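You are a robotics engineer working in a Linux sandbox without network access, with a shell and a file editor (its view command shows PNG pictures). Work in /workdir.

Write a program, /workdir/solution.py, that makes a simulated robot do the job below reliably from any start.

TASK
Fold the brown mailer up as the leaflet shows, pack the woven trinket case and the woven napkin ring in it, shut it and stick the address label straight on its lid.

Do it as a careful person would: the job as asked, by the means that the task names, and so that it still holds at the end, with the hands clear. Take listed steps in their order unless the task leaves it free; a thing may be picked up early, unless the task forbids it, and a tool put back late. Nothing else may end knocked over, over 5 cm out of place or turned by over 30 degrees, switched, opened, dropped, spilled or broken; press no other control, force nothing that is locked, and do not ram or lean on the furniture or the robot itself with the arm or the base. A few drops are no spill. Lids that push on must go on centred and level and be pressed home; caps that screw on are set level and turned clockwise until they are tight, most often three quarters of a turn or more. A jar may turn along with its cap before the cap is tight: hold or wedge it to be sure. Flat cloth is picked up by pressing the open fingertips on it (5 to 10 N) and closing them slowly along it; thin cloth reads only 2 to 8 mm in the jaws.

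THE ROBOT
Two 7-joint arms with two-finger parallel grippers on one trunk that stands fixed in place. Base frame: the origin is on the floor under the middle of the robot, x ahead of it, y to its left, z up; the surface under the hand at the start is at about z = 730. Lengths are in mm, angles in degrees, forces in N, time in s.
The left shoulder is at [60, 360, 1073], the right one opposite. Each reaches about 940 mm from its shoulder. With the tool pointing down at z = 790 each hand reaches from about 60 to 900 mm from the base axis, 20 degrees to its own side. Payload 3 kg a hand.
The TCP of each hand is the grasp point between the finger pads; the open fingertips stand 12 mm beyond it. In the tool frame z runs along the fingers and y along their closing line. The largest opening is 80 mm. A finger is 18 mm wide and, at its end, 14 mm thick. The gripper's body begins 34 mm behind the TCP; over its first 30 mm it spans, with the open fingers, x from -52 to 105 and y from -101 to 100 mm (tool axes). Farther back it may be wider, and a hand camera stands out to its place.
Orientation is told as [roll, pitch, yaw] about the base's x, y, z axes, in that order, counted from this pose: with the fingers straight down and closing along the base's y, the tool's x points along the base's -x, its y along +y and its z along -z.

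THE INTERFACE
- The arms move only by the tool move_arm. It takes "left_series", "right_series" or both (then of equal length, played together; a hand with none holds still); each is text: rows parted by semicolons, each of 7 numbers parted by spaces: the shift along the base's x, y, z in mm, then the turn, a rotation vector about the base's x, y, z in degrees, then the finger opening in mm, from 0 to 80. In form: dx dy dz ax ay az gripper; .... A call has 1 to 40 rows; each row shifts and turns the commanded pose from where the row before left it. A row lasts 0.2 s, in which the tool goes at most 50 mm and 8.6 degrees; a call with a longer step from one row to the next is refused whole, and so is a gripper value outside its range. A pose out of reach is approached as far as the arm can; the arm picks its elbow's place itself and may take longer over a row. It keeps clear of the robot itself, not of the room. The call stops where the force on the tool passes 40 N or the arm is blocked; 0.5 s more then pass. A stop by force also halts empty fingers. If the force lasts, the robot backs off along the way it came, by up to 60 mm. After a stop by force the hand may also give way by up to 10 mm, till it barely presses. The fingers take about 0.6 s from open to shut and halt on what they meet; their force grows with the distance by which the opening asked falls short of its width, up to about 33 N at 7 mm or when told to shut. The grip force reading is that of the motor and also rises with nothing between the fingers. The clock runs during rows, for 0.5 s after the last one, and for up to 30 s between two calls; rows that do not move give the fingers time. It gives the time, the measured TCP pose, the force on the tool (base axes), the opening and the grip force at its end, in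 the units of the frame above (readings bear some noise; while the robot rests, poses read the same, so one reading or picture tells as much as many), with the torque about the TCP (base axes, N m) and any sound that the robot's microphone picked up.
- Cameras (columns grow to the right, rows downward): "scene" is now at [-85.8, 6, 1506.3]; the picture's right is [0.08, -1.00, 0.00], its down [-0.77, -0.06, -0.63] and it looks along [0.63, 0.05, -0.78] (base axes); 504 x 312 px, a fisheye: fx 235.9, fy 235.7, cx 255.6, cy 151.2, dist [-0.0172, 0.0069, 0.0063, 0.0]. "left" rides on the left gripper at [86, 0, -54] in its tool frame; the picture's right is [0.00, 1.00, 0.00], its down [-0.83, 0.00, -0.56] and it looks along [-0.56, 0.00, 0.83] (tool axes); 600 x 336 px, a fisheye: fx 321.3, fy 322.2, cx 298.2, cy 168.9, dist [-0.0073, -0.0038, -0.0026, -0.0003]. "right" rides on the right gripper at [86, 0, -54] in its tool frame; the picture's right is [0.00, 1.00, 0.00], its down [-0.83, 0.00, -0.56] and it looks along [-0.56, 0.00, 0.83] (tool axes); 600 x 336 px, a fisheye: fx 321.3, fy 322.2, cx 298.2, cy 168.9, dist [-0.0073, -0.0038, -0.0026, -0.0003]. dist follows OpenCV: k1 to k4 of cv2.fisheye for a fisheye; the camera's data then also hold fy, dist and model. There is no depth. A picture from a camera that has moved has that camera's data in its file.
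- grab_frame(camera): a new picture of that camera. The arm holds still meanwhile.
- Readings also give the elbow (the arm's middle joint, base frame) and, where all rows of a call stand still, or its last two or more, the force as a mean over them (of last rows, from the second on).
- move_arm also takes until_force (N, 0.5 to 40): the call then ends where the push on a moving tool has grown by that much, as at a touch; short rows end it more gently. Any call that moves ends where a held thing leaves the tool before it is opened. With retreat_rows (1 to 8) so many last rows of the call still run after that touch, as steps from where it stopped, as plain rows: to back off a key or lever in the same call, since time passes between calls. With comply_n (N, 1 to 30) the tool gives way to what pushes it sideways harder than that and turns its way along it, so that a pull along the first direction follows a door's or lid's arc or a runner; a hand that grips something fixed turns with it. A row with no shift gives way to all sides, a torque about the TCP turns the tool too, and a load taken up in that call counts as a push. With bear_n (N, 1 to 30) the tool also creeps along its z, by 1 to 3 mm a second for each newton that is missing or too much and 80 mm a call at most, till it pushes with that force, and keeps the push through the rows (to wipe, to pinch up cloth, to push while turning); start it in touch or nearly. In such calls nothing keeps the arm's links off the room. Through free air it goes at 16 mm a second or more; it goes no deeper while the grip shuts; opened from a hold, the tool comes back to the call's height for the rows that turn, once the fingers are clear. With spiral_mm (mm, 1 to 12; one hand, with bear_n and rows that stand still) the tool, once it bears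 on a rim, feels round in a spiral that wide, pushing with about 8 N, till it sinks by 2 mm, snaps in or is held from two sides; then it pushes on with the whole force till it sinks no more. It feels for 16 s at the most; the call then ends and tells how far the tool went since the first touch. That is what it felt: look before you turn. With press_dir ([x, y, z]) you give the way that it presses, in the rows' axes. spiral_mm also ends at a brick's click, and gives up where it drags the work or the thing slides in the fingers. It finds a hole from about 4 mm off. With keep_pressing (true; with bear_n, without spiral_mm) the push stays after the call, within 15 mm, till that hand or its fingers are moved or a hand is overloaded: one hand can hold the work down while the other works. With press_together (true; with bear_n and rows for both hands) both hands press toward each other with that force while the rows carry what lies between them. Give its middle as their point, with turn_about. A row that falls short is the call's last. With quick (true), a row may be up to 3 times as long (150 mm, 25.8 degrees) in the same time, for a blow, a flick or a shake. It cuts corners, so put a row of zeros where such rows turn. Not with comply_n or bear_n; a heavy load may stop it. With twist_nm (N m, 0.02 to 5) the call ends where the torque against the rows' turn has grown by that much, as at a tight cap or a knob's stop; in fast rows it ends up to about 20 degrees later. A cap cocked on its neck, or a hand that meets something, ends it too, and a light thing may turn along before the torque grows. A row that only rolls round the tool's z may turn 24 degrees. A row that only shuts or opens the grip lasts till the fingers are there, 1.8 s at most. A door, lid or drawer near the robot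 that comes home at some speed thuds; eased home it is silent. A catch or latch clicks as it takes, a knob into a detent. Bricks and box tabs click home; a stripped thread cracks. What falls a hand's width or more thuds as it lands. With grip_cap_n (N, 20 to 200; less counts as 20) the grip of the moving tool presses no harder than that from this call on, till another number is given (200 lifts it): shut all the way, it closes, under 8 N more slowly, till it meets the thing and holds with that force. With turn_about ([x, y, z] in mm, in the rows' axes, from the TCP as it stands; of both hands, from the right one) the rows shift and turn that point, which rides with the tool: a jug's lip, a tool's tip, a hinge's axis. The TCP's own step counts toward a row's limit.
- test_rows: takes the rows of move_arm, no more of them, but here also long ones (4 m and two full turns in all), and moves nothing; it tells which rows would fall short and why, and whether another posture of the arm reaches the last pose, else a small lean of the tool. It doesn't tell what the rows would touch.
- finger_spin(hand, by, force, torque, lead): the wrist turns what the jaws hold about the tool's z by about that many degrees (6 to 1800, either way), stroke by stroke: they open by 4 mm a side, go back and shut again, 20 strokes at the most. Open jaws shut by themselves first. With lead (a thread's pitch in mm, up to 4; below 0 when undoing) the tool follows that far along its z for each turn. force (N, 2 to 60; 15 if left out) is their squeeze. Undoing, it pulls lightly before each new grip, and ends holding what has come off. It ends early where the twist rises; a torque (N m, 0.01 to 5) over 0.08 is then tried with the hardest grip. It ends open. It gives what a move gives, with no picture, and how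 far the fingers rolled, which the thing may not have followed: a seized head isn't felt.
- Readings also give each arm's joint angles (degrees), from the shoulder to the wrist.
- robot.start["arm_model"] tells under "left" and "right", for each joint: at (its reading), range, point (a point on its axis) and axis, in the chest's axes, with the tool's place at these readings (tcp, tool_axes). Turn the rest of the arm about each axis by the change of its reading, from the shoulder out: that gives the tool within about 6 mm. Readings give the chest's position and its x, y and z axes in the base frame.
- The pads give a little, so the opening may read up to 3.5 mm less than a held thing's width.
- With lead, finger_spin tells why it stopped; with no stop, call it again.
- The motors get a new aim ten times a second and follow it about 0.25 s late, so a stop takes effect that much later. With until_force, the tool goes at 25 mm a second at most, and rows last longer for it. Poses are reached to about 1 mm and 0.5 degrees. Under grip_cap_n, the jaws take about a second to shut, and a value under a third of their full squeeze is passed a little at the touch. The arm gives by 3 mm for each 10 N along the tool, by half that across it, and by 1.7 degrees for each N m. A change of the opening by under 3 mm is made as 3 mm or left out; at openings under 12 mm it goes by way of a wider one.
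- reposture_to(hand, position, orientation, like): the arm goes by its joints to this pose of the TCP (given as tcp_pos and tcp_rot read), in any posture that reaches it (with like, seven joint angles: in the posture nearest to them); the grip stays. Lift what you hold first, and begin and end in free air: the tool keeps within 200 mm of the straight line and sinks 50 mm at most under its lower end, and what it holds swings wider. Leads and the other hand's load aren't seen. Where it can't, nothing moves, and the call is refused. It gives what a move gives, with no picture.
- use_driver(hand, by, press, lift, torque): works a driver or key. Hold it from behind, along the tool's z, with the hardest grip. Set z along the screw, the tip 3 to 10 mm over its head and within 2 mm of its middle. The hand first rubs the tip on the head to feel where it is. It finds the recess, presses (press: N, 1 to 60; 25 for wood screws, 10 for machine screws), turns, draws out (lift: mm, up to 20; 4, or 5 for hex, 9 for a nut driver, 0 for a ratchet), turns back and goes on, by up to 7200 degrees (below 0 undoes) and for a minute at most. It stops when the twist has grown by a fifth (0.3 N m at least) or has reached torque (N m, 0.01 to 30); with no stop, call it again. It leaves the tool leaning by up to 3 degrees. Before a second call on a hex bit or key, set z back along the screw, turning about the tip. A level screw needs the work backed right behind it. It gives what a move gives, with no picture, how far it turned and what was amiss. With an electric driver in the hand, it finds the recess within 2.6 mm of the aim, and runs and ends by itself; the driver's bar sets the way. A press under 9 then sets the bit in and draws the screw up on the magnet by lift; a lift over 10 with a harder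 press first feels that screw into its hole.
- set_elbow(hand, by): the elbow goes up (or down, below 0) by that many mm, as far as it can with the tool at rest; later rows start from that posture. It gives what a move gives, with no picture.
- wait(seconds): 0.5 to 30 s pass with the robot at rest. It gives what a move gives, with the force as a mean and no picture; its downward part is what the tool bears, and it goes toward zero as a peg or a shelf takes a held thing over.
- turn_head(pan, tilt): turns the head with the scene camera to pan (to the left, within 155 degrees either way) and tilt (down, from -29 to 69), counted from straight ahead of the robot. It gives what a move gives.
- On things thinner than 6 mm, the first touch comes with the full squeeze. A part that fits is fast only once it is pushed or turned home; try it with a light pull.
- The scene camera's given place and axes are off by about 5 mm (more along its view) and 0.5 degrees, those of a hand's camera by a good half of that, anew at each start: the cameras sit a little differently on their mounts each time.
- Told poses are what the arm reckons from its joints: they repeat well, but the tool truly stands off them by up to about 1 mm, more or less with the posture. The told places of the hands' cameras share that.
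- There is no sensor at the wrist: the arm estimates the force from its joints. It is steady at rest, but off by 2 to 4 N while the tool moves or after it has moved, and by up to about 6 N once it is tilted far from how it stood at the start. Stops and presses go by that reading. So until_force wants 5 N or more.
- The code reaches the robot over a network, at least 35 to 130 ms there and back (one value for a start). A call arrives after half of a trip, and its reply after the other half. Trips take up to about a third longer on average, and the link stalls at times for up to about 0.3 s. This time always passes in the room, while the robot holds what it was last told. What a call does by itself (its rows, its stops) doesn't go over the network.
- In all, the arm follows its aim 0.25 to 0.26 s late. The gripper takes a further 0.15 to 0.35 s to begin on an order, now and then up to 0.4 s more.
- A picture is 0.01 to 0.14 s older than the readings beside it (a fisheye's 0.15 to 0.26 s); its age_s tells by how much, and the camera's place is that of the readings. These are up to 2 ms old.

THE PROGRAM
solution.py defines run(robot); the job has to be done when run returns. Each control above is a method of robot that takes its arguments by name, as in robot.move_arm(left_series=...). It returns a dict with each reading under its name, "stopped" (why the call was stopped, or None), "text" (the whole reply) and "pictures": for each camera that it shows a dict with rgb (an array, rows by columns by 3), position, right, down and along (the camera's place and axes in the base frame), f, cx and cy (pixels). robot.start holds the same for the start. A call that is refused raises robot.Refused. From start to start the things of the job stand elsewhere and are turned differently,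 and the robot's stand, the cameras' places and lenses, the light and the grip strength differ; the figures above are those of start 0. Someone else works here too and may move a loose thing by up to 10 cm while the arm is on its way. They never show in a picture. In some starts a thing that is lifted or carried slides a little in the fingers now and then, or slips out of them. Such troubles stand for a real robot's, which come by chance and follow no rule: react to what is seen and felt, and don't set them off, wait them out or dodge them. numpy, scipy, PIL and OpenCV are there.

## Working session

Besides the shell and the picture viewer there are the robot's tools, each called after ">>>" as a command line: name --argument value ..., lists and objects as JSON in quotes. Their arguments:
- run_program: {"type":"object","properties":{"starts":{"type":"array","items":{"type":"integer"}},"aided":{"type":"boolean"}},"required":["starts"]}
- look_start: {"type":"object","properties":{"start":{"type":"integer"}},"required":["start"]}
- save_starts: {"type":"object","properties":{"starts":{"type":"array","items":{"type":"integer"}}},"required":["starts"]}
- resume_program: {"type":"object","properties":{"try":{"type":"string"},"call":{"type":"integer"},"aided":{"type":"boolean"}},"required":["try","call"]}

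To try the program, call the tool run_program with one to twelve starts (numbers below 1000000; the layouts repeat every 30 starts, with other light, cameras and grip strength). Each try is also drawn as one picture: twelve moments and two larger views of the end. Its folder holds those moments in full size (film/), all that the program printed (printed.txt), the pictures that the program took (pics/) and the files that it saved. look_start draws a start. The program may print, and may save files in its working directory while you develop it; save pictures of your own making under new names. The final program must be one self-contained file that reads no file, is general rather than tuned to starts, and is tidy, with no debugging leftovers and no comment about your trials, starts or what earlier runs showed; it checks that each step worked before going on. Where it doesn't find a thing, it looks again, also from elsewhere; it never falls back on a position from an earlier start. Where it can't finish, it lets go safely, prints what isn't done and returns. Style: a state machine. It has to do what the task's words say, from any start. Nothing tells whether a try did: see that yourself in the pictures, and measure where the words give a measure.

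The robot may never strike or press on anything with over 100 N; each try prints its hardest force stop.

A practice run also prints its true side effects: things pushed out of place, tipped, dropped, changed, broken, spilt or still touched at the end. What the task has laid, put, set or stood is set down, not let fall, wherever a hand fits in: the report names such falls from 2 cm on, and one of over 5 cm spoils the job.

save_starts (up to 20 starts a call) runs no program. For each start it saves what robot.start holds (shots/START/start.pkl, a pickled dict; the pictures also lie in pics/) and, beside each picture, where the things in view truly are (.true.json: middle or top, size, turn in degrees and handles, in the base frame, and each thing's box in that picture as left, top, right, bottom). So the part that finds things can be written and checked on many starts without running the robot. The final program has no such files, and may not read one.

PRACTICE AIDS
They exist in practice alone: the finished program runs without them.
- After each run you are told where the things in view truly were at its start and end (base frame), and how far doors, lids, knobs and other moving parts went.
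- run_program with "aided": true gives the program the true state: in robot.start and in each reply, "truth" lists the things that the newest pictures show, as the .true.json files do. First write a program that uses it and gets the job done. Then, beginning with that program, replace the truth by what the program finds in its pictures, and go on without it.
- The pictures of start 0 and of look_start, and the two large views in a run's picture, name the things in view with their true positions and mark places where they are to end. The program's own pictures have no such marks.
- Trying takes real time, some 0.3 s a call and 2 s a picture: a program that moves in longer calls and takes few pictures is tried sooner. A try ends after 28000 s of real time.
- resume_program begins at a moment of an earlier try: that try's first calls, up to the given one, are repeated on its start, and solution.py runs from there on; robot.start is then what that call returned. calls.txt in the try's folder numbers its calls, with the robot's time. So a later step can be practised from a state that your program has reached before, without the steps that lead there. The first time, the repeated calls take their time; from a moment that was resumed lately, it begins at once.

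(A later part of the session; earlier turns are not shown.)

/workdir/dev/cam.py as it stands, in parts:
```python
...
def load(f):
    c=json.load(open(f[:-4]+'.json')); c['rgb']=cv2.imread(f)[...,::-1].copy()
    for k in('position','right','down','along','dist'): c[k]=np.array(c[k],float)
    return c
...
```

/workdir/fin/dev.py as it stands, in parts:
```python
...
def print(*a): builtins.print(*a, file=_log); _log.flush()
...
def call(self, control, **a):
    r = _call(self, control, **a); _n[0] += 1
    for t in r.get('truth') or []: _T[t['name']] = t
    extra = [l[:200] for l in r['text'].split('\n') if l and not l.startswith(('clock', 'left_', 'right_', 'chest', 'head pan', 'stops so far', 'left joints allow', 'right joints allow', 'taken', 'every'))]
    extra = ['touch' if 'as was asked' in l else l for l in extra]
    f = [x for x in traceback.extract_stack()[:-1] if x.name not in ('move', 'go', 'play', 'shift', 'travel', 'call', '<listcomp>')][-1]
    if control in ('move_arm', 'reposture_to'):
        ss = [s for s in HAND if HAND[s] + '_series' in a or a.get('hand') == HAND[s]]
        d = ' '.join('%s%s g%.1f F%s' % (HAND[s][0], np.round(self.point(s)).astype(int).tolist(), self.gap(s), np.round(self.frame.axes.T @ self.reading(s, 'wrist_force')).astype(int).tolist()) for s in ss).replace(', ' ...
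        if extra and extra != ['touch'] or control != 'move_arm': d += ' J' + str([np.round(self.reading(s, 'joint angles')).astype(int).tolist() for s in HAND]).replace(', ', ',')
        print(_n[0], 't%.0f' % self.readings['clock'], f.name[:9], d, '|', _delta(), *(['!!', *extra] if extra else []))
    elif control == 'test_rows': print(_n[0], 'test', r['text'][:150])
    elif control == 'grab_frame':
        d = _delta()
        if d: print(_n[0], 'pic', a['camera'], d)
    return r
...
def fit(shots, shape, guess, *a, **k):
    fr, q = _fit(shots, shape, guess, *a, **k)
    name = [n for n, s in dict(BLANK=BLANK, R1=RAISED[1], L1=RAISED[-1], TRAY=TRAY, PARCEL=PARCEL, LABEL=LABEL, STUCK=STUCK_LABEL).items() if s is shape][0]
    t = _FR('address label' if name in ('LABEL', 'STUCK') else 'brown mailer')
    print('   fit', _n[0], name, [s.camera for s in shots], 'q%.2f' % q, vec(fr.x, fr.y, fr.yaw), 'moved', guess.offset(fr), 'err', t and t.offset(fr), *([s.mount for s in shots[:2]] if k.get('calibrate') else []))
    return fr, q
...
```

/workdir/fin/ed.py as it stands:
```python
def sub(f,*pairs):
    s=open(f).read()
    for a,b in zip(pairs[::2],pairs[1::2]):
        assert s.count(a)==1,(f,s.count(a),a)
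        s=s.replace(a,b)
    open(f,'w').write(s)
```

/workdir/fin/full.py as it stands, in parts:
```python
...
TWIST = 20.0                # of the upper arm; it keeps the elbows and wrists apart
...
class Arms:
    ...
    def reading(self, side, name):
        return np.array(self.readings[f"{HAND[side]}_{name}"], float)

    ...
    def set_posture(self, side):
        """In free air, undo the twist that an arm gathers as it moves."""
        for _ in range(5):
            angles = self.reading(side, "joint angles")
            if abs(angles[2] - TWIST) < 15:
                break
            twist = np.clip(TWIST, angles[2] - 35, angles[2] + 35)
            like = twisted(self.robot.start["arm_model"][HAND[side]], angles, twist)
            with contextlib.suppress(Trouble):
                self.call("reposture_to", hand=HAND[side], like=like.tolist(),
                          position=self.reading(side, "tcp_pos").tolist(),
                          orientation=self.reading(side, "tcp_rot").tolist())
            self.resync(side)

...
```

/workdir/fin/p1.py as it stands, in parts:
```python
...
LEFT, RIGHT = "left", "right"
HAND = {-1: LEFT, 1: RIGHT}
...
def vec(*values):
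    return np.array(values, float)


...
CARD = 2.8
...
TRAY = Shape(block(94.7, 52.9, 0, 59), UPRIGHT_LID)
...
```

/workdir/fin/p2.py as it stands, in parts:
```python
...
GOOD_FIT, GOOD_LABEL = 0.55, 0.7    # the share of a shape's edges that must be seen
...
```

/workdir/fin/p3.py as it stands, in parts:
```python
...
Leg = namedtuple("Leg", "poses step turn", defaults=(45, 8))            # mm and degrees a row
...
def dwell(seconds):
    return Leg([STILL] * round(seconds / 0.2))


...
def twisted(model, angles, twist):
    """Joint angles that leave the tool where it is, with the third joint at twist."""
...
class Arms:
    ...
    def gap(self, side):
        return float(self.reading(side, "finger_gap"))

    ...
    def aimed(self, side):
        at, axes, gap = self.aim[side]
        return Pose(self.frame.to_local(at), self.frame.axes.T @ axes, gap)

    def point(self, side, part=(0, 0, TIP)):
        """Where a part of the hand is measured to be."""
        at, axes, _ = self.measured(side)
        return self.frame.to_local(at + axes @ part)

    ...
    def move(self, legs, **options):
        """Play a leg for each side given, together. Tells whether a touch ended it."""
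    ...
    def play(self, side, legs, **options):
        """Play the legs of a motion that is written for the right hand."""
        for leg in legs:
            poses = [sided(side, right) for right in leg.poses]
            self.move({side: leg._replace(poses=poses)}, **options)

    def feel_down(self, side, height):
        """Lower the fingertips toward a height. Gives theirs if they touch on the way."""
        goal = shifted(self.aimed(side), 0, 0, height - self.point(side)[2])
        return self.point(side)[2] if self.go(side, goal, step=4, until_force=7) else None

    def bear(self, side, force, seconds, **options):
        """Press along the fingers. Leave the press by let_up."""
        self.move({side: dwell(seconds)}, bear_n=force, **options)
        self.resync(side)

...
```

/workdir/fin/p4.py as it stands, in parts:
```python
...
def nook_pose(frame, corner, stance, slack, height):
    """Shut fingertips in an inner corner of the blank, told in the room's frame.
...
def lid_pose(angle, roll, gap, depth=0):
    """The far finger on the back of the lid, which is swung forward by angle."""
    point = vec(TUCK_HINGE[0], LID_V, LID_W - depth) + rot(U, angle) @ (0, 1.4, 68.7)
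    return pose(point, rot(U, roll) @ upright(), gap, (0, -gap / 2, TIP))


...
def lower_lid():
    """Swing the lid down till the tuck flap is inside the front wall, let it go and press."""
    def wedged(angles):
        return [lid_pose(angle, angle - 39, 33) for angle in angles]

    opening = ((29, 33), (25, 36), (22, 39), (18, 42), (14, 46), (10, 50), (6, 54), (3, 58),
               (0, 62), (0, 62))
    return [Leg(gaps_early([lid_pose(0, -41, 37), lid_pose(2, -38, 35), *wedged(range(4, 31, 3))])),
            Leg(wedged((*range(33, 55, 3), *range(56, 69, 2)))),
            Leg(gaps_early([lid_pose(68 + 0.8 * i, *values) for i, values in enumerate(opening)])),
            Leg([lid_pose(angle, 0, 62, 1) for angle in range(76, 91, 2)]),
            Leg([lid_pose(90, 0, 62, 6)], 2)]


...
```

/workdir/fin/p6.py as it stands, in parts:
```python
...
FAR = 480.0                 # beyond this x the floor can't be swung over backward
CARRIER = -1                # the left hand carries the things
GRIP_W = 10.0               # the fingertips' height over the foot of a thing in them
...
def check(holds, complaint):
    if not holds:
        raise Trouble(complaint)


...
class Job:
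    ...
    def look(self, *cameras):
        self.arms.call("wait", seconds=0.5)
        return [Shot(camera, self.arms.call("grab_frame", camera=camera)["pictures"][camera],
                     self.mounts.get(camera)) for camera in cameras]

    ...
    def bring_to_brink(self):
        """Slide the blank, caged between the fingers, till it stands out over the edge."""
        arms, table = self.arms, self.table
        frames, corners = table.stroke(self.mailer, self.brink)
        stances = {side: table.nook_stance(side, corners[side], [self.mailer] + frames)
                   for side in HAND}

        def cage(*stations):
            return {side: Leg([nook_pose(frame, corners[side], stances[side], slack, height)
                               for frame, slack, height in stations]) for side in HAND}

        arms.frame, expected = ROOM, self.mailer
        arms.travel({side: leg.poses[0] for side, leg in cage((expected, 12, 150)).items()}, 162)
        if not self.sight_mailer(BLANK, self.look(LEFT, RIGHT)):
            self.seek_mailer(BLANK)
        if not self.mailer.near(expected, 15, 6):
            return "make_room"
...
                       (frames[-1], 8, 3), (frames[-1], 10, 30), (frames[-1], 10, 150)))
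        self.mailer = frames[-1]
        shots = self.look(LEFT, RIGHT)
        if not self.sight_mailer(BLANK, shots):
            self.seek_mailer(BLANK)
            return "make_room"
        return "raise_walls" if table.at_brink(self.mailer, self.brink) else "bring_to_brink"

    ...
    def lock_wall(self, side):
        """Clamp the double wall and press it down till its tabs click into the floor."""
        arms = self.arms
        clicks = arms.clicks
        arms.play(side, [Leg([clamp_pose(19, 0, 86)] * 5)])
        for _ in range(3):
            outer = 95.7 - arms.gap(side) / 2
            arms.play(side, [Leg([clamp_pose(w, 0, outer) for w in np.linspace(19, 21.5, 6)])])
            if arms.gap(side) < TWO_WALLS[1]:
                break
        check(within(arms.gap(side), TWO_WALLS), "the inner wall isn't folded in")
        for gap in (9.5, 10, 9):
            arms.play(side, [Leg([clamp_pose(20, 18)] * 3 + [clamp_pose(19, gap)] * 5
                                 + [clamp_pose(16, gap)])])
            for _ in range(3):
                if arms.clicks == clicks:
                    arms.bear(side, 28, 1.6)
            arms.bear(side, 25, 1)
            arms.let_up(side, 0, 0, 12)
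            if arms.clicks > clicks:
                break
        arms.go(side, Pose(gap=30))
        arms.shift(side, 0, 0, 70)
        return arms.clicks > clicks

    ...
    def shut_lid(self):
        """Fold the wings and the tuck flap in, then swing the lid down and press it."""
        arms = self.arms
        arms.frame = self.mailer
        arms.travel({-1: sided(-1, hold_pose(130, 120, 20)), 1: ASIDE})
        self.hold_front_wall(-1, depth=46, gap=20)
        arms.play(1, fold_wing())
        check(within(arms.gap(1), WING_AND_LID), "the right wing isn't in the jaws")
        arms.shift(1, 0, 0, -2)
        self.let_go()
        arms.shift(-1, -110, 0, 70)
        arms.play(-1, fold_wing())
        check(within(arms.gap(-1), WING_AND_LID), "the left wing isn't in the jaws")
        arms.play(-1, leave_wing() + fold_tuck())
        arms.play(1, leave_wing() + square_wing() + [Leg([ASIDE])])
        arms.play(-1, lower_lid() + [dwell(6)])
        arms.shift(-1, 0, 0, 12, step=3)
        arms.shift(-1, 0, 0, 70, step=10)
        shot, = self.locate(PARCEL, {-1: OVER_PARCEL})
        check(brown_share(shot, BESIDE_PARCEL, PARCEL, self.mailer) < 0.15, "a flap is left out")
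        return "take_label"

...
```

View /workdir/pics/a.png

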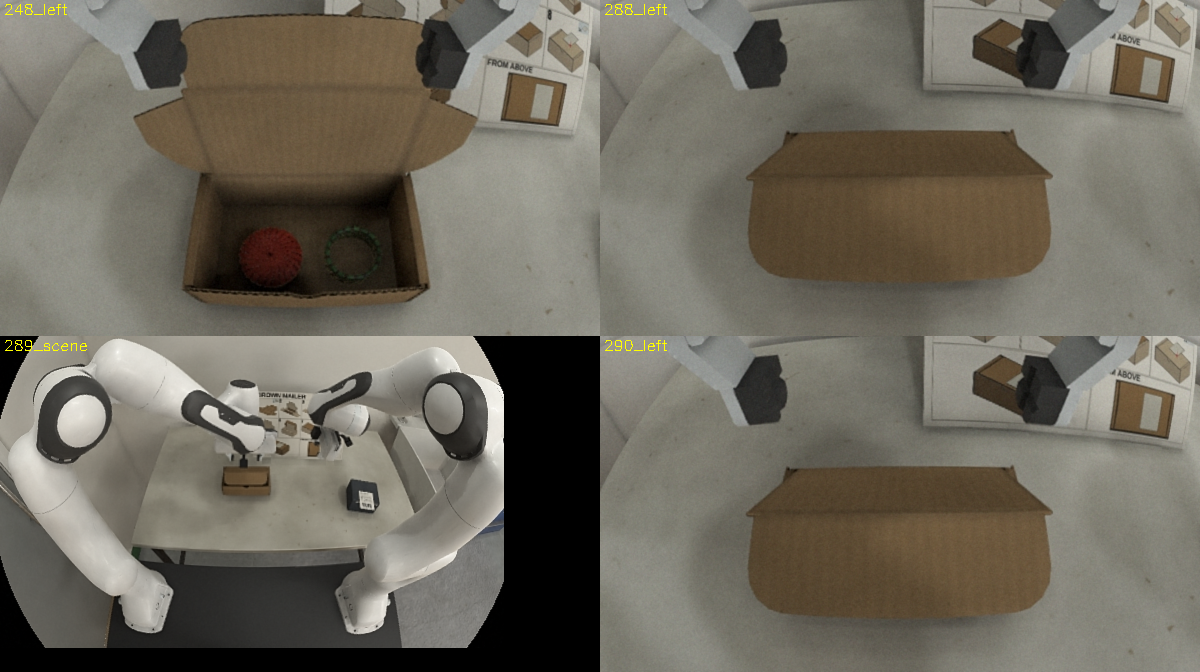

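```bash
cd /workdir/fin; python3 - <<'EOF'
from ed import sub
sub('p6.py',
'''        def cage(*stations):
            return {side: Leg([nook_pose(frame, corners[side], stances[side], slack, height)
                               for frame, slack, height in stations]) for side in HAND}
''','''        ground = dict.fromkeys(HAND, 0.0)

        def cage(*stations):
            return {side: Leg([nook_pose(frame, corners[side], stances[side], slack, ground[side] + w)
                               for frame, slack, w in stations]) for side in HAND}
''',
'''        arms.move(cage(*[(self.mailer, 12, w) for w in (100, 50, 20, 8, 3, 0.6)],
                       *[(self.mailer, slack, 0.6) for slack in (12, 8, 5, 2)],
                       *[(frame, 2, 0.6) for frame in frames + frames[-1:]],
                       (frames[-1], 8, 3), (frames[-1], 10, 30), (frames[-1], 10, 150)))
        self.mailer = frames[-1]
''','''        arms.move(cage(*[(self.mailer, 12, w) for w in (100, 50, 20, 6)]))
        for side, leg in cage((self.mailer, 12, 0)).items():
            check(arms.feel_down(side, -4) is not None, "the table wasn't felt")
            ground[side] = arms.aimed(side).at[2] - leg.poses[0].at[2]
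            print("   ground", side, ground[side])  # DEV
            check(ground[side] < CARD - 0.6, "a finger came down on the blank")
        arms.move(cage(*[(self.mailer, slack, SKIM) for slack in (12, 12, 8, 5, 2)]))
        caught = arms.move(cage(*[(frame, 2, SKIM) for frame in frames]), until_force=15)
        if not caught:
            arms.move(cage((frames[-1], 8, 3), (frames[-1], 10, 30), (frames[-1], 10, 150)))
            self.mailer = frames[-1]
        check(not caught, "a finger caught on the table")
''',
'''CARRIER = -1 ''','''SKIM = 1.3                  # fingertips this high over the table meet the edge of the card
CARRIER = -1 ''',
'arms.bear(side, 25, 1)','arms.bear(side, 25, 1.6)',
'''        arms.play(-1, lower_lid() + [dwell(6)])
''','''        frame, quality = fit(self.look(RIGHT), TRAY, self.mailer, slack=(5, 5, 2))
        if quality >= GOOD_FIT:
            arms.frame = self.mailer = frame
        arms.play(-1, lower_lid() + [dwell(6)])
''')
sub('p4.py','(0, 1.4, 68.7)','(0, 1.4, 67.7)','lid_pose(angle, angle - 39, 33)','lid_pose(angle, angle - 37, 31)',
'((29, 33), (25, 36), (22, 39),','((31, 31), (27, 35), (23, 38),','lid_pose(2, -38, 35)','lid_pose(2, -37, 34)')
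sub('dev.py',"np.round(self.point(s)).astype(int).tolist(), self.gap(s)","np.round(self.point(s)).astype(int).tolist() if self.point(s)[2] > 7 else np.round(self.point(s), 1).tolist(), self.gap(s)")
EOF
./mk; cat > t_tw.py <<'EOF'
exec(open('/workdir/fin/p1.py').read()+open('/workdir/fin/p3.py').read())
import pickle
m=pickle.load(open('/workdir/shots/4/start.pkl','rb'))['arm_model']['left']
np.set_printoptions(precision=1,suppress=True)
for t in (45,35,20,0): print(twisted(m,vec(-33,1,51,142,-12,40,-62),t))
EOF
python3 t_tw.py; grep -n DEV mk
```

```text
[-27.    0.9  45.  142.  -11.8  40.  -62.2]
[-17.    0.8  35.  142.  -11.5  39.9 -62.4]
[ -2.    0.7  20.  142.  -11.2  39.9 -62.6]
[ 18.1   0.6  -0.  142.  -10.8  39.9 -62.9]
```

```bash
cd /workdir/fin; python3 - <<'EOF'
from ed import sub
sub('p3.py','''        for _ in range(5):
            angles = self.reading(side, "joint angles")
            if abs(angles[2] - TWIST) < 15:
                break
            twist = np.clip(TWIST, angles[2] - 35, angles[2] + 35)
''','''        angles = self.reading(side, "joint angles")
        steps = math.ceil((abs(angles[2] - TWIST) - 15) / 35)
        for twist in np.linspace(angles[2], TWIST, max(0, steps) + 1)[1:]:
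''','''            like = twisted(self.robot.start["arm_model"][HAND[side]], angles, twist)
''','''            angles = twisted(self.robot.start["arm_model"][HAND[side]], angles, twist)
''','like=like.tolist()','like=angles.tolist()')
sub('mk','cp full.py ../solution.py','grep -v "# DEV" full.py > ../solution.py')
EOF
./mk
```

```text
(no output)
```

>>> run_program --starts '[0,4,13,24,10,21]' --aided true

```text
start 0: the program ran to its end; ended at 66 s after 52 calls; force stops 1, the hardest at 40 N; side effects: none; picture: runs/064_start0/film.png
truly, at the start (base frame, mm): brown mailer middle [410.0, -30.0, 731.0], turned -84.0 degrees; woven trinket case middle [421.0, 275.0, 741.0], turned -167.0 degrees; brown mailer inside top [414.0, -30.0, 733.0], turned -84.0 degrees; woven napkin ring middle [534.0, 216.0, 740.0], turned 26.0 degrees; address label middle [689.0, -242.0, 805.0], turned -92.0 degrees; label feeder middle [732.0, -243.0, 767.0], turned -92.0 degrees; brown mailer right lid wing middle [578.0, -116.0, 731.0], turned to 0.0 degrees (shut 90.0, open 0.0); brown mailer right back ear middle [499.0, -134.0, 731.0], turned to 0.0 degrees (shut 90.0, open 0.0); brown mailer right inner wall middle [429.0, -214.0, 731.0], turned to -0.0 degrees (shut 90.0, open 0.0); brown mailer right wall top middle [425.0, -183.0, 731.0], turned to -0.0 degrees (shut 90.0, open 0.0); brown mailer right outer wall middle [422.0, -152.0, 731.0], turned to -0.0 degrees (shut 90.0, open 0.0); brown mailer lid middle [567.0, -14.0, 731.0], turned to -0.0 degrees (shut 90.0, open 0.0); brown mailer tuck flap middle [642.0, -6.0, 731.0], turned to -0.0 degrees (shut 90.0, open 0.0); brown mailer back wall middle [489.0, -22.0, 731.0], turned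 to -0.0 degrees (shut 90.0, open 0.0); brown mailer right front ear middle [343.0, -150.0, 731.0], turned to -0.0 degrees (shut 90.0, open 0.0); brown mailer left lid wing middle [557.0, 88.0, 731.0], turned to 0.0 degrees (shut 90.0, open 0.0)
truly, at the end (base frame, mm): brown mailer middle [410.0, -30.0, 731.0], turned -84.0 degrees; woven trinket case middle [388.0, 280.0, 741.0], turned -166.0 degrees; brown mailer inside top [414.0, -30.0, 733.0], turned -84.0 degrees; address label middle [689.0, -242.0, 805.0], turned -92.0 degrees; brown mailer right front ear middle [343.0, -150.0, 731.0], turned to -0.0 degrees (shut 90.0, open 0.0); brown mailer left back ear middle [476.0, 89.0, 731.0], turned to 0.0 degrees (shut 90.0, open 0.0); brown mailer left wall top middle [394.0, 123.0, 731.0], turned to -0.0 degrees (shut 90.0, open 0.0); brown mailer right wall top middle [425.0, -183.0, 731.0], turned to -0.0 degrees (shut 90.0, open 0.0); brown mailer left inner wall middle [391.0, 153.0, 731.0], turned to -0.0 degrees (shut 90.0, open 0.0); brown mailer right inner wall middle [429.0, -214.0, 731.0], turned to -0.0 degrees (shut 90.0, open 0.0); brown mailer left outer wall middle [397.0, 91.0, 731.0], turned to -0.0 degrees (shut 90.0, open 0.0); brown mailer right outer wall middle [422.0, -152.0, 731.0], turned to -0.0 degrees (shut 90.0, open 0.0); brown mailer left lid wing middle [557.0, 88.0, 731.0], turned to 0.0 degrees (shut 90.0, open 0.0); brown mailer front wall middle [330.0, -39.0, 731.0], turned to -0.0 degrees (shut 90.0, open 0.0); brown mailer back wall middle [489.0, -22.0, 731.0], turned to -0.0 degrees (shut 90.0, open 0.0); brown mailer left front ear middle [320.0, 73.0, 731.0], turned to -0.0 degrees (shut 90.0, open 0.0)
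truly, parts that move: brown mailer right lid wing turns from 90 (shut) to 0 (open) degrees: 0 at the start, 0 to 0 on the way, 0 at the end; brown mailer right back ear turns from 90 (shut) to 0 (open) degrees: 0 at the start, 0 to 0 on the way, 0 at the end; brown mailer right inner wall turns from 90 (shut) to 0 (open) degrees: -0 at the start, -0 to -0 on the way, -0 at the end; brown mailer right wall top turns from 90 (shut) to 0 (open) degrees: -0 at the start, -0 to -0 on the way, -0 at the end; brown mailer right outer wall turns from 90 (shut) to 0 (open) degrees: -0 at the start, -0 to -0 on the way, -0 at the end; brown mailer lid turns from 90 (shut) to 0 (open) degrees: -0 at the start, -0 to -0 on the way, -0 at the end; brown mailer tuck flap turns from 90 (shut) to 0 (open) degrees: -0 at the start, -0 to -0 on the way, -0 at the end; brown mailer back wall turns from 90 (shut) to 0 (open) degrees: -0 at the start, -0 to -0 on the way, -0 at the end

start 4: the program ran to its end; ended at 153 s after 81 calls; force stops 0; side effects: order box front is still touched; picture: runs/064_start4/film.png
truly, at the start (base frame, mm): brown mailer middle [397.0, -54.0, 731.0], turned -93.0 degrees; woven trinket case middle [322.0, 227.0, 741.0], turned 58.0 degrees; brown mailer inside top [401.0, -54.0, 733.0], turned -93.0 degrees; woven napkin ring middle [515.0, 232.0, 740.0], turned -118.0 degrees; address label middle [387.0, -434.0, 805.0], turned -101.0 degrees; brown mailer right back ear middle [470.0, -170.0, 731.0], turned to 0.0 degrees (shut 90.0, open 0.0); brown mailer right inner wall middle [389.0, -238.0, 731.0], turned to -0.0 degrees (shut 90.0, open 0.0); label feeder middle [429.0, -442.0, 767.0], turned -101.0 degrees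; brown mailer left inner wall middle [406.0, 131.0, 731.0], turned to -0.0 degrees (shut 90.0, open 0.0); brown mailer right wall top middle [390.0, -207.0, 731.0], turned to -0.0 degrees (shut 90.0, open 0.0); brown mailer right lid wing middle [551.0, -164.0, 731.0], turned to 0.0 degrees (shut 90.0, open 0.0); brown mailer left lid wing middle [561.0, 41.0, 731.0], turned to 0.0 degrees (shut 90.0, open 0.0); brown mailer left back ear middle [481.0, 55.0, 731.0], turned to 0.0 degrees (shut 90.0, open 0.0); brown mailer right outer wall middle [391.0, -176.0, 731.0], turned to -0.0 degrees (shut 90.0, open 0.0); brown mailer left wall top middle [404.0, 100.0, 731.0], turned to -0.0 degrees (shut 90.0, open 0.0); brown mailer left outer wall middle [403.0, 68.0, 731.0], turned to -0.0 degrees (shut 90.0, open 0.0)
truly, at the end (base frame, mm): brown mailer middle [513.0, 29.0, 731.0], turned -90.0 degrees; woven trinket case middle [322.0, 227.0, 741.0], turned 58.0 degrees; brown mailer inside top [517.0, 29.0, 733.0], turned -90.0 degrees; woven napkin ring middle [639.0, 300.0, 740.0], turned -114.0 degrees; address label middle [387.0, -434.0, 805.0], turned -101.0 degrees; brown mailer left front ear middle [459.0, 141.0, 758.0], turned to 0.0 degrees (shut 90.0, open 0.0); brown mailer front wall middle [459.0, 28.0, 760.0], turned to 85.0 degrees (shut 90.0, open 0.0); brown mailer left outer wall middle [513.0, 151.0, 732.0], turned to 0.6 degrees (shut 90.0, open 0.0); brown mailer left wall top middle [512.0, 182.0, 732.0], turned to 0.0 degrees (shut 90.0, open 0.0); brown mailer left back ear middle [576.0, 141.0, 756.0], turned to 0.3 degrees (shut 90.0, open 0.0); brown mailer right front ear middle [482.0, -61.0, 760.0], turned to 91.6 degrees (shut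 90.0, open 0.0); brown mailer left inner wall middle [512.0, 213.0, 732.0], turned to -0.0 degrees (shut 90.0, open 0.0); brown mailer back wall middle [577.0, 29.0, 757.0], turned to 63.3 degrees (shut 90.0, open 0.0); brown mailer right wall top middle [513.0, -125.0, 732.0], turned to 0.0 degrees (shut 90.0, open 0.0); brown mailer right inner wall middle [514.0, -156.0, 732.0], turned to -0.0 degrees (shut 90.0, open 0.0); brown mailer right outer wall middle [513.0, -93.0, 732.0], turned to 0.1 degrees (shut 90.0, open 0.0)
truly, parts that move: brown mailer right back ear turns from 90 (shut) to 0 (open) degrees: 0 at the start, 0 to 147.1 on the way, 85.5 at the end; brown mailer right inner wall turns from 90 (shut) to 0 (open) degrees: -0 at the start, -0 to -0 on the way, -0 at the end; brown mailer left inner wall turns from 90 (shut) to 0 (open) degrees: -0 at the start, -0 to -0 on the way, -0 at the end; brown mailer right wall top turns from 90 (shut) to 0 (open) degrees: -0 at the start, -0 to -0 on the way, 0 at the end; brown mailer right lid wing turns from 90 (shut) to 0 (open) degrees: 0 at the start, -0.4 to 0.7 on the way, -0.4 at the end; brown mailer left lid wing turns from 90 (shut) to 0 (open) degrees: 0 at the start, 0 to 0.3 on the way, 0.3 at the end; brown mailer left back ear turns from 90 (shut) to 0 (open) degrees: 0 at the start, -1.7 to 0.3 on the way, 0.3 at the end; brown mailer right outer wall turns from 90 (shut) to 0 (open) degrees: -0 at the start, -0 to 0.2 on the way, 0.1 at the end

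start 13: the program ran to its end; ended at 53 s after 38 calls; force stops 1, the hardest at 40 N; side effects: none; picture: runs/064_start13/film.png
truly, at the start (base frame, mm): brown mailer middle [552.0, 26.0, 731.0], turned 3.0 degrees; woven trinket case middle [578.0, 342.0, 741.0], turned -22.0 degrees; brown mailer inside top [552.0, 30.0, 733.0], turned 3.0 degrees; woven napkin ring middle [394.0, 310.0, 740.0], turned -106.0 degrees; address label middle [665.0, -166.0, 805.0], turned -93.0 degrees; brown mailer tuck flap middle [538.0, 259.0, 731.0], turned to -0.0 degrees (shut 90.0, open 0.0); brown mailer lid middle [542.0, 184.0, 731.0], turned to -0.0 degrees (shut 90.0, open 0.0); brown mailer left lid wing middle [440.0, 178.0, 731.0], turned to 0.0 degrees (shut 90.0, open 0.0); brown mailer right lid wing middle [645.0, 191.0, 731.0], turned to 0.0 degrees (shut 90.0, open 0.0); brown mailer front wall middle [557.0, -54.0, 731.0], turned to 0.0 degrees (shut 90.0, open 0.0); brown mailer back wall middle [547.0, 106.0, 731.0], turned to -0.0 degrees (shut 90.0, open 0.0); label feeder middle [708.0, -168.0, 767.0], turned -93.0 degrees; brown mailer left front ear middle [444.0, -59.0, 731.0], turned to -0.0 degrees (shut 90.0, open 0.0); brown mailer right front ear middle [669.0, -46.0, 731.0], turned to -0.0 degrees (shut 90.0, open 0.0); brown mailer left back ear middle [435.0, 97.0, 731.0], turned to 0.0 degrees (shut 90.0, open 0.0); brown mailer right back ear middle [659.0, 111.0, 731.0], turned to 0.0 degrees (shut 90.0, open 0.0)
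truly, at the end (base frame, mm): brown mailer middle [552.0, 26.0, 731.0], turned 3.0 degrees; woven trinket case middle [578.0, 342.0, 741.0], turned -22.0 degrees; brown mailer inside top [552.0, 30.0, 733.0], turned 3.0 degrees; woven napkin ring middle [408.0, 419.0, 740.0], turned -103.0 degrees; address label middle [665.0, -166.0, 805.0], turned -93.0 degrees; brown mailer left back ear middle [435.0, 97.0, 731.0], turned to 0.0 degrees (shut 90.0, open 0.0); brown mailer right front ear middle [669.0, -46.0, 731.0], turned to -0.0 degrees (shut 90.0, open 0.0); brown mailer left wall top middle [398.0, 17.0, 731.0], turned to -0.0 degrees (shut 90.0, open 0.0); brown mailer left inner wall middle [367.0, 15.0, 731.0], turned to -0.0 degrees (shut 90.0, open 0.0); brown mailer right wall top middle [705.0, 35.0, 731.0], turned to -0.0 degrees (shut 90.0, open 0.0); brown mailer right inner wall middle [736.0, 37.0, 731.0], turned to -0.0 degrees (shut 90.0, open 0.0); brown mailer left outer wall middle [430.0, 18.0, 731.0], turned to -0.0 degrees (shut 90.0, open 0.0); brown mailer right outer wall middle [674.0, 33.0, 731.0], turned to -0.0 degrees (shut 90.0, open 0.0); brown mailer left lid wing middle [440.0, 178.0, 731.0], turned to 0.0 degrees (shut 90.0, open 0.0); label feeder middle [708.0, -168.0, 767.0], turned -93.0 degrees; brown mailer left front ear middle [444.0, -59.0, 731.0], turned to -0.0 degrees (shut 90.0, open 0.0)
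truly, parts that move: brown mailer tuck flap turns from 90 (shut) to 0 (open) degrees: -0 at the start, -0 to -0 on the way, -0 at the end; brown mailer lid turns from 90 (shut) to 0 (open) degrees: -0 at the start, -0 to -0 on the way, -0 at the end; brown mailer left lid wing turns from 90 (shut) to 0 (open) degrees: 0 at the start, 0 to 0 on the way, 0 at the end; brown mailer right lid wing turns from 90 (shut) to 0 (open) degrees: 0 at the start, 0 to 0 on the way, 0 at the end; brown mailer front wall turns from 90 (shut) to 0 (open) degrees: 0 at the start, 0 to 0 on the way, 0 at the end; brown mailer back wall turns from 90 (shut) to 0 (open) degrees: -0 at the start, -0 to -0 on the way, -0 at the end; brown mailer left front ear turns from 90 (shut) to 0 (open) degrees: -0 at the start, -0 to -0 on the way, -0 at the end; brown mailer right front ear turns from 90 (shut) to 0 (open) degrees: -0 at the start, -0 to -0 on the way, -0 at the end

start 24: the program ran to its end; ended at 34 s after 24 calls; force stops 0; side effects: none; picture: runs/064_start24/film.png
truly, at the start (base frame, mm): brown mailer middle [601.0, -61.0, 731.0], turned -72.0 degrees; woven trinket case middle [659.0, 304.0, 741.0], turned 60.0 degrees; brown mailer inside top [605.0, -60.0, 733.0], turned -72.0 degrees; woven napkin ring middle [707.0, 210.0, 740.0], turned 35.0 degrees; address label middle [755.0, -342.0, 805.0], turned -61.0 degrees; brown mailer right front ear middle [562.0, -193.0, 731.0], turned to -0.0 degrees (shut 90.0, open 0.0); brown mailer front wall middle [526.0, -86.0, 731.0], turned to 0.0 degrees (shut 90.0, open 0.0); brown mailer left inner wall middle [543.0, 114.0, 731.0], turned to -0.0 degrees (shut 90.0, open 0.0); brown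 mailer right outer wall middle [640.0, -177.0, 731.0], turned to -0.0 degrees (shut 90.0, open 0.0); brown mailer right wall top middle [650.0, -207.0, 731.0], turned to -0.0 degrees (shut 90.0, open 0.0); brown mailer right inner wall middle [660.0, -237.0, 731.0], turned to -0.0 degrees (shut 90.0, open 0.0); brown mailer left wall top middle [553.0, 85.0, 731.0], turned to -0.0 degrees (shut 90.0, open 0.0); brown mailer left back ear middle [640.0, 70.0, 731.0], turned to 0.0 degrees (shut 90.0, open 0.0); brown mailer left lid wing middle [720.0, 86.0, 731.0], turned to 0.0 degrees (shut 90.0, open 0.0); brown mailer left outer wall middle [563.0, 55.0, 731.0], turned to -0.0 degrees (shut 90.0, open 0.0); brown mailer right back ear middle [711.0, -143.0, 731.0], turned to 0.0 degrees (shut 90.0, open 0.0)
truly, at the end (base frame, mm): brown mailer middle [601.0, -61.0, 731.0], turned -72.0 degrees; woven trinket case middle [613.0, 282.0, 741.0], turned 58.0 degrees; brown mailer inside top [605.0, -60.0, 733.0], turned -72.0 degrees; woven napkin ring middle [707.0, 210.0, 740.0], turned 35.0 degrees; address label middle [755.0, -342.0, 805.0], turned -61.0 degrees; brown mailer left inner wall middle [543.0, 114.0, 731.0], turned to -0.0 degrees (shut 90.0, open 0.0); brown mailer left lid wing middle [720.0, 86.0, 731.0], turned to 0.0 degrees (shut 90.0, open 0.0); brown mailer left back ear middle [640.0, 70.0, 731.0], turned to 0.0 degrees (shut 90.0, open 0.0); brown mailer right front ear middle [562.0, -193.0, 731.0], turned to -0.0 degrees (shut 90.0, open 0.0); brown mailer left wall top middle [553.0, 85.0, 731.0], turned to -0.0 degrees (shut 90.0, open 0.0); brown mailer right outer wall middle [640.0, -177.0, 731.0], turned to -0.0 degrees (shut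 90.0, open 0.0); brown mailer right wall top middle [650.0, -207.0, 731.0], turned to -0.0 degrees (shut 90.0, open 0.0); brown mailer right inner wall middle [660.0, -237.0, 731.0], turned to -0.0 degrees (shut 90.0, open 0.0); brown mailer left outer wall middle [563.0, 55.0, 731.0], turned to -0.0 degrees (shut 90.0, open 0.0); brown mailer front wall middle [526.0, -86.0, 731.0], turned to 0.0 degrees (shut 90.0, open 0.0); brown mailer right back ear middle [711.0, -143.0, 731.0], turned to 0.0 degrees (shut 90.0, open 0.0)
truly, parts that move: brown mailer right front ear turns from 90 (shut) to 0 (open) degrees: -0 at the start, -0 to -0 on the way, -0 at the end; brown mailer front wall turns from 90 (shut) to 0 (open) degrees: 0 at the start, 0 to 0 on the way, 0 at the end; brown mailer left inner wall turns from 90 (shut) to 0 (open) degrees: -0 at the start, -0 to -0 on the way, -0 at the end; brown mailer right outer wall turns from 90 (shut) to 0 (open) degrees: -0 at the start, -0 to -0 on the way, -0 at the end; brown mailer right wall top turns from 90 (shut) to 0 (open) degrees: -0 at the start, -0 to -0 on the way, -0 at the end; brown mailer right inner wall turns from 90 (shut) to 0 (open) degrees: -0 at the start, -0 to -0 on the way, -0 at the end; brown mailer left wall top turns from 90 (shut) to 0 (open) degrees: -0 at the start, -0 to -0 on the way, -0 at the end; brown mailer left back ear turns from 90 (shut) to 0 (open) degrees: 0 at the start, 0 to 0 on the way, 0 at the end

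start 10: the program ran to its end; ended at 538 s after 301 calls; force stops 0; side effects: none; picture: runs/064_start10/film.png
truly, at the start (base frame, mm): brown mailer middle [387.0, -66.0, 731.0], turned -103.0 degrees; woven trinket case middle [566.0, 305.0, 741.0], turned -110.0 degrees; brown mailer inside top [391.0, -67.0, 733.0], turned -103.0 degrees; woven napkin ring middle [426.0, 247.0, 740.0], turned -10.0 degrees; address label middle [467.0, -346.0, 805.0], turned -70.0 degrees; label feeder middle [508.0, -331.0, 767.0], turned -70.0 degrees; brown mailer right lid wing middle [518.0, -202.0, 731.0], turned to 0.0 degrees (shut 90.0, open 0.0); brown mailer right back ear middle [438.0, -193.0, 731.0], turned to 0.0 degrees (shut 90.0, open 0.0); brown mailer right wall top middle [352.0, -216.0, 731.0], turned to -0.0 degrees (shut 90.0, open 0.0); brown mailer right outer wall middle [359.0, -185.0, 731.0], turned to -0.0 degrees (shut 90.0, open 0.0); brown mailer lid middle [541.0, -102.0, 731.0], turned to -0.0 degrees (shut 90.0, open 0.0); brown mailer right inner wall middle [345.0, -246.0, 731.0], turned to -0.0 degrees (shut 90.0, open 0.0); brown mailer back wall middle [465.0, -84.0, 731.0], turned to -0.0 degrees (shut 90.0, open 0.0); brown mailer tuck flap middle [614.0, -120.0, 731.0], turned to -0.0 degrees (shut 90.0, open 0.0); brown mailer right front ear middle [285.0, -157.0, 731.0], turned to -0.0 degrees (shut 90.0, open 0.0); brown mailer left lid wing middle [565.0, -3.0, 731.0], turned to 0.0 degrees (shut 90.0, open 0.0)
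truly, at the end (base frame, mm): address label middle [467.0, -346.0, 805.0], turned -70.0 degrees; label feeder middle [508.0, -331.0, 767.0], turned -70.0 degrees; brown mailer left wall top middle [488.0, 243.0, 789.0], turned to 88.8 degrees (shut 90.0, open 0.0); brown mailer left outer wall middle [488.0, 246.0, 760.0], turned to 89.5 degrees (shut 90.0, open 0.0); brown mailer lid middle [490.0, 153.0, 786.0], turned to 91.5 degrees (shut 90.0, open 0.0); brown mailer back wall middle [541.0, 154.0, 760.0], turned to 91.2 degrees (shut 90.0, open 0.0); brown mailer front wall middle [438.0, 151.0, 760.0], turned to 89.3 degrees (shut 90.0, open 0.0); brown mailer right wall top middle [492.0, 62.0, 789.0], turned to 89.8 degrees (shut 90.0, open 0.0); brown mailer right inner wall middle [492.0, 66.0, 761.0], turned to 89.5 degrees (shut 90.0, open 0.0); brown mailer right outer wall middle [492.0, 59.0, 760.0], turned to 89.5 degrees (shut 90.0, open 0.0)
truly, parts that move: brown mailer right lid wing turns from 90 (shut) to 0 (open) degrees: 0 at the start, -0.8 to 172 on the way, 92.4 at the end; brown mailer right back ear turns from 90 (shut) to 0 (open) degrees: 0 at the start, 0 to 147.7 on the way, 89.4 at the end; brown mailer right wall top turns from 90 (shut) to 0 (open) degrees: -0 at the start, -0 to 98 on the way, 89.8 at the end; brown mailer right outer wall turns from 90 (shut) to 0 (open) degrees: -0 at the start, -0 to 90.4 on the way, 89.5 at the end; brown mailer lid turns from 90 (shut) to 0 (open) degrees: -0 at the start, -2.2 to 91.5 on the way, 91.5 at the end; brown mailer right inner wall turns from 90 (shut) to 0 (open) degrees: -0 at the start, -0 to 110.7 on the way, 89.5 at the end; brown mailer back wall turns from 90 (shut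) to 0 (open) degrees: -0 at the start, -0 to 138.7 on the way, 91.2 at the end; brown mailer tuck flap turns from 90 (shut) to 0 (open) degrees: -0 at the start, -0 to 132.6 on the way, 88 at the end

start 21: the program ran to its end; ended at 55 s after 38 calls; force stops 0; side effects: none; picture: runs/064_start21/film.png
truly, at the start (base frame, mm): brown mailer middle [545.0, -71.0, 731.0], turned 62.0 degrees; woven trinket case middle [464.0, 148.0, 741.0], turned -40.0 degrees; brown mailer inside top [541.0, -69.0, 733.0], turned 62.0 degrees; woven napkin ring middle [624.0, 256.0, 740.0], turned -25.0 degrees; address label middle [499.0, -373.0, 805.0], turned -90.0 degrees; label feeder middle [542.0, -373.0, 767.0], turned -90.0 degrees; brown mailer left inner wall middle [458.0, -234.0, 731.0], turned to -0.0 degrees (shut 90.0, open 0.0); brown mailer left front ear middle [561.0, -207.0, 731.0], turned to -0.0 degrees (shut 90.0, open 0.0); brown mailer left wall top middle [472.0, -206.0, 731.0], turned to -0.0 degrees (shut 90.0, open 0.0); brown mailer right inner wall middle [632.0, 93.0, 731.0], turned to 0.0 degrees (shut 90.0, open 0.0); brown mailer left outer wall middle [487.0, -178.0, 731.0], turned to -0.0 degrees (shut 90.0, open 0.0); brown mailer right wall top middle [617.0, 65.0, 731.0], turned to 0.0 degrees (shut 90.0, open 0.0); brown mailer right back ear middle [528.0, 66.0, 731.0], turned to 0.0 degrees (shut 90.0, open 0.0); brown mailer left back ear middle [422.0, -133.0, 731.0], turned to 0.0 degrees (shut 90.0, open 0.0); brown mailer right outer wall middle [602.0, 37.0, 731.0], turned to -0.0 degrees (shut 90.0, open 0.0); brown mailer right lid wing middle [453.0, 95.0, 731.0], turned to -0.0 degrees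 (shut 90.0, open 0.0)
truly, at the end (base frame, mm): brown mailer middle [545.0, -71.0, 731.0], turned 62.0 degrees; woven trinket case middle [408.0, 380.0, 741.0], turned -40.0 degrees; brown mailer inside top [541.0, -69.0, 733.0], turned 62.0 degrees; woven napkin ring middle [684.0, 311.0, 740.0], turned -23.0 degrees; address label middle [499.0, -373.0, 805.0], turned -90.0 degrees; brown mailer right inner wall middle [632.0, 93.0, 731.0], turned to 0.0 degrees (shut 90.0, open 0.0); brown mailer right wall top middle [617.0, 65.0, 731.0], turned to 0.0 degrees (shut 90.0, open 0.0); brown mailer right back ear middle [528.0, 66.0, 731.0], turned to 0.0 degrees (shut 90.0, open 0.0); brown mailer right outer wall middle [602.0, 37.0, 731.0], turned to -0.0 degrees (shut 90.0, open 0.0); brown mailer left wall top middle [472.0, -206.0, 731.0], turned to -0.0 degrees (shut 90.0, open 0.0); brown mailer left inner wall middle [458.0, -234.0, 731.0], turned to -0.0 degrees (shut 90.0, open 0.0); brown mailer left outer wall middle [487.0, -178.0, 731.0], turned to -0.0 degrees (shut 90.0, open 0.0); brown mailer left back ear middle [422.0, -133.0, 731.0], turned to 0.0 degrees (shut 90.0, open 0.0); brown mailer right lid wing middle [453.0, 95.0, 731.0], turned to -0.0 degrees (shut 90.0, open 0.0); brown mailer left lid wing middle [356.0, -86.0, 731.0], turned to 0.0 degrees (shut 90.0, open 0.0); brown mailer left front ear middle [561.0, -207.0, 731.0], turned to -0.0 degrees (shut 90.0, open 0.0)
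truly, parts that move: brown mailer left inner wall turns from 90 (shut) to 0 (open) degrees: -0 at the start, -0 to -0 on the way, -0 at the end; brown mailer left front ear turns from 90 (shut) to 0 (open) degrees: -0 at the start, -0 to -0 on the way, -0 at the end; brown mailer left wall top turns from 90 (shut) to 0 (open) degrees: -0 at the start, -0 to -0 on the way, -0 at the end; brown mailer right inner wall turns from 90 (shut) to 0 (open) degrees: 0 at the start, 0 to 0 on the way, 0 at the end; brown mailer left outer wall turns from 90 (shut) to 0 (open) degrees: -0 at the start, -0 to -0 on the way, -0 at the end; brown mailer right wall top turns from 90 (shut) to 0 (open) degrees: 0 at the start, 0 to 0 on the way, 0 at the end; brown mailer right back ear turns from 90 (shut) to 0 (open) degrees: 0 at the start, 0 to 0 on the way, 0 at the end; brown mailer left back ear turns from 90 (shut) to 0 (open) degrees: 0 at the start, 0 to 0 on the way, 0 at the end
```

```bash
cd /workdir/fin; for s in 0 13 21 24 4; do ./L 064_start$s 9 280 | cut -c1-280 | grep -v ^END; done; grep ground ../runs/064*/log.txt
```

```text
21:21:38
#### 064_start0
== bring_to_brink call 42 t57 cpu3 [ -2  23   8 127  -6  31  10] [  6 -17  20 151   8  45  20]
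43 t60 bring_to_ l[-139,470,149] g0.0 F[-1,3,1] r[196,344,151] g0.0 F[1,1,1] | 
   fit 46 BLANK ['left', 'right'] q0.70 [409.1 -30.  -83.7] moved [1.3 2.2 0.4] err [-0.1 -0.9  0.3]
47 t64 bring_to_ l[-137.6,471.7,5.6] g0.0 F[-1,1,2] r[197.9,347.3,6.7] g0.0 F[2,-1,2] | 
48 t65 feel_down l[-138.2,471.7,0.0] g0.0 F[-2,2,0] |  !! touch
   ground -1 -4.618527782440651e-14
49 t66 feel_down r[198.2,347.0,0.6] g0.0 F[0,0,1] J[[12,30,12,139,-27,13,-41],[29,21,-3,163,-12,-4,-51]] |  !! stopped in row 3 (right hand): the force on the tool passed its limit at 40 N (the readings are from after the stop); the commanded pose is now the measured one
TROUBLE bring_to_brink stopped in row 3 (right hand): the force on the tool passed its limit at 40 N (the readings are from after the stop); the commanded pose is now the measured one
21:21:38
#### 064_start13
28 t42 set_down l[-22,-2,93] g13.1 F[0,-1,1] | 
== bring_to_brink call 28 t42 cpu3 [-45   0  32 164   0  16 -13] [ 23  -3  13 138   1  46  35]
29 t46 bring_to_ l[-92,386,151] g0.0 F[0,0,1] r[41,725,153] g0.0 F[-1,-2,0] | 
30 t48 set_postu l[-92,385,151] g0.0 F[0,-1,0] J[[14,-2,26,152,2,30,-52],[22,47,13,76,-38,64,-70]] | 
   fit 33 BLANK ['left', 'right'] q0.76 [551.2  25.9   3.5] moved [-2.6 -1.6 -0.1] err [-0.8 -0.1  0.5]
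34 t51 bring_to_ l[-90.5,383.4,5.5] g0.0 F[0,0,1] r[43,723,10] g0.0 F[2,-2,1] | 
35 t53 feel_down l[-90.4,383.6,0.0] g9.2 F[0,0,2] J[[29,26,6,148,-22,7,-33],[23,61,10,72,-42,54,-64]] |  !! stopped in row 3 (left hand): the force on the tool passed its limit at 40 N (the readings are from after the stop); the commanded pose is now the measured one
TROUBLE bring_to_brink stopped in row 3 (left hand): the force on the tool passed its limit at 40 N (the readings are from after the stop); the commanded pose is now the measured one
21:21:38
#### 064_start21
28 t44 let_up l[0,0,34] g60.9 F[-1,-3,0] | 
29 t45 set_down l[0,0,93] g60.9 F[-1,-2,0] | 
30 t48 pick l[-22,1,100] g22.0 F[0,1,2] | 
   thing 32 napkin ring [625.8 256.9] err [1.8 0.9]
33 t51 pick l[-22,0,31] g22.0 F[-2,0,0] | ring[666,294,740,-22,0]
34 t53 feel_down l[-22,0,10] g22.0 F[-2,0,1] | ring[684,311,740,-23,0]
35 t54 pick l[-22,1,10] g0.0 F[-2,0,1] | 
TROUBLE make_room the jaws missed the napkin ring
21:21:38
#### 064_start24
== make_room call 14 t23 cpu2 [ 13   7  12 125  -2  48  27] [  5   2  13 131  -1  47  19]
15 t26 pick l[0,0,100] g72.1 F[0,0,1] | 
16 t28 set_postu l[0,0,100] g72.1 F[0,0,-1] J[[-14,31,19,114,-16,38,15],[5,2,13,131,-1,47,19]] | 
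   thing 18 trinket case [660.1 305.5] err [1.1 1.5]
19 t30 pick l[0,0,32] g72.1 F[0,0,0] | case[613,282,741,58,0]
20 t32 feel_down l[1,0,10] g72.1 F[0,0,2] | 
21 t34 pick l[1,0,10] g0.0 F[0,0,2] | 
TROUBLE make_room the jaws missed the trinket case
21:21:38
#### 064_start4
72 t136 fold_ears r[160,0,70] g0.0 F[0,-2,0] | RbackEar=86
73 t139 fold_ears r[123,-129,27] g80.0 F[0,-1,0] | back=63
74 t143 fold_ears r[67,-75,27] g80.0 F[3,0,-1] | RfrontEar=157
75 t149 fold_ears r[67,-75,27] g80.0 F[2,0,-1] | 
76 t151 fold_ears r[134,-72,30] g80.0 F[1,-2,1] | RfrontEar=92
77 t152 fold_ears r[160,-72,111] g80.0 F[0,0,1] | 
78 t153 locate_he r[160,-70,113] g80.0 F[1,-1,1] J[[4,28,21,143,-32,3,-37],[-30,43,66,124,138,-33,-209]] |  !! right hand out of reach, approached as far as the arm can: row 1 (row 1: joint 6, 7 at its end (1 is at the shoulder); short by 22.0 mm and 6.0 degrees)
TROUBLE right_ears out of reach, approached as far as the arm can: row 1 (row 1: joint 6, 7 at its end (1 is at the shoulder); short by 22.0 mm and 6.0
../runs/064_start0/log.txt:   ground -1 -4.618527782440651e-14
../runs/064_start10/log.txt:   ground -1 -0.5999999999999552
../runs/064_start10/log.txt:   ground 1 0.6027610833138048
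../runs/064_start4/log.txt:   ground -1 0.09999999999997655
../runs/064_start4/log.txt:   ground 1 0.1999999999999993
```

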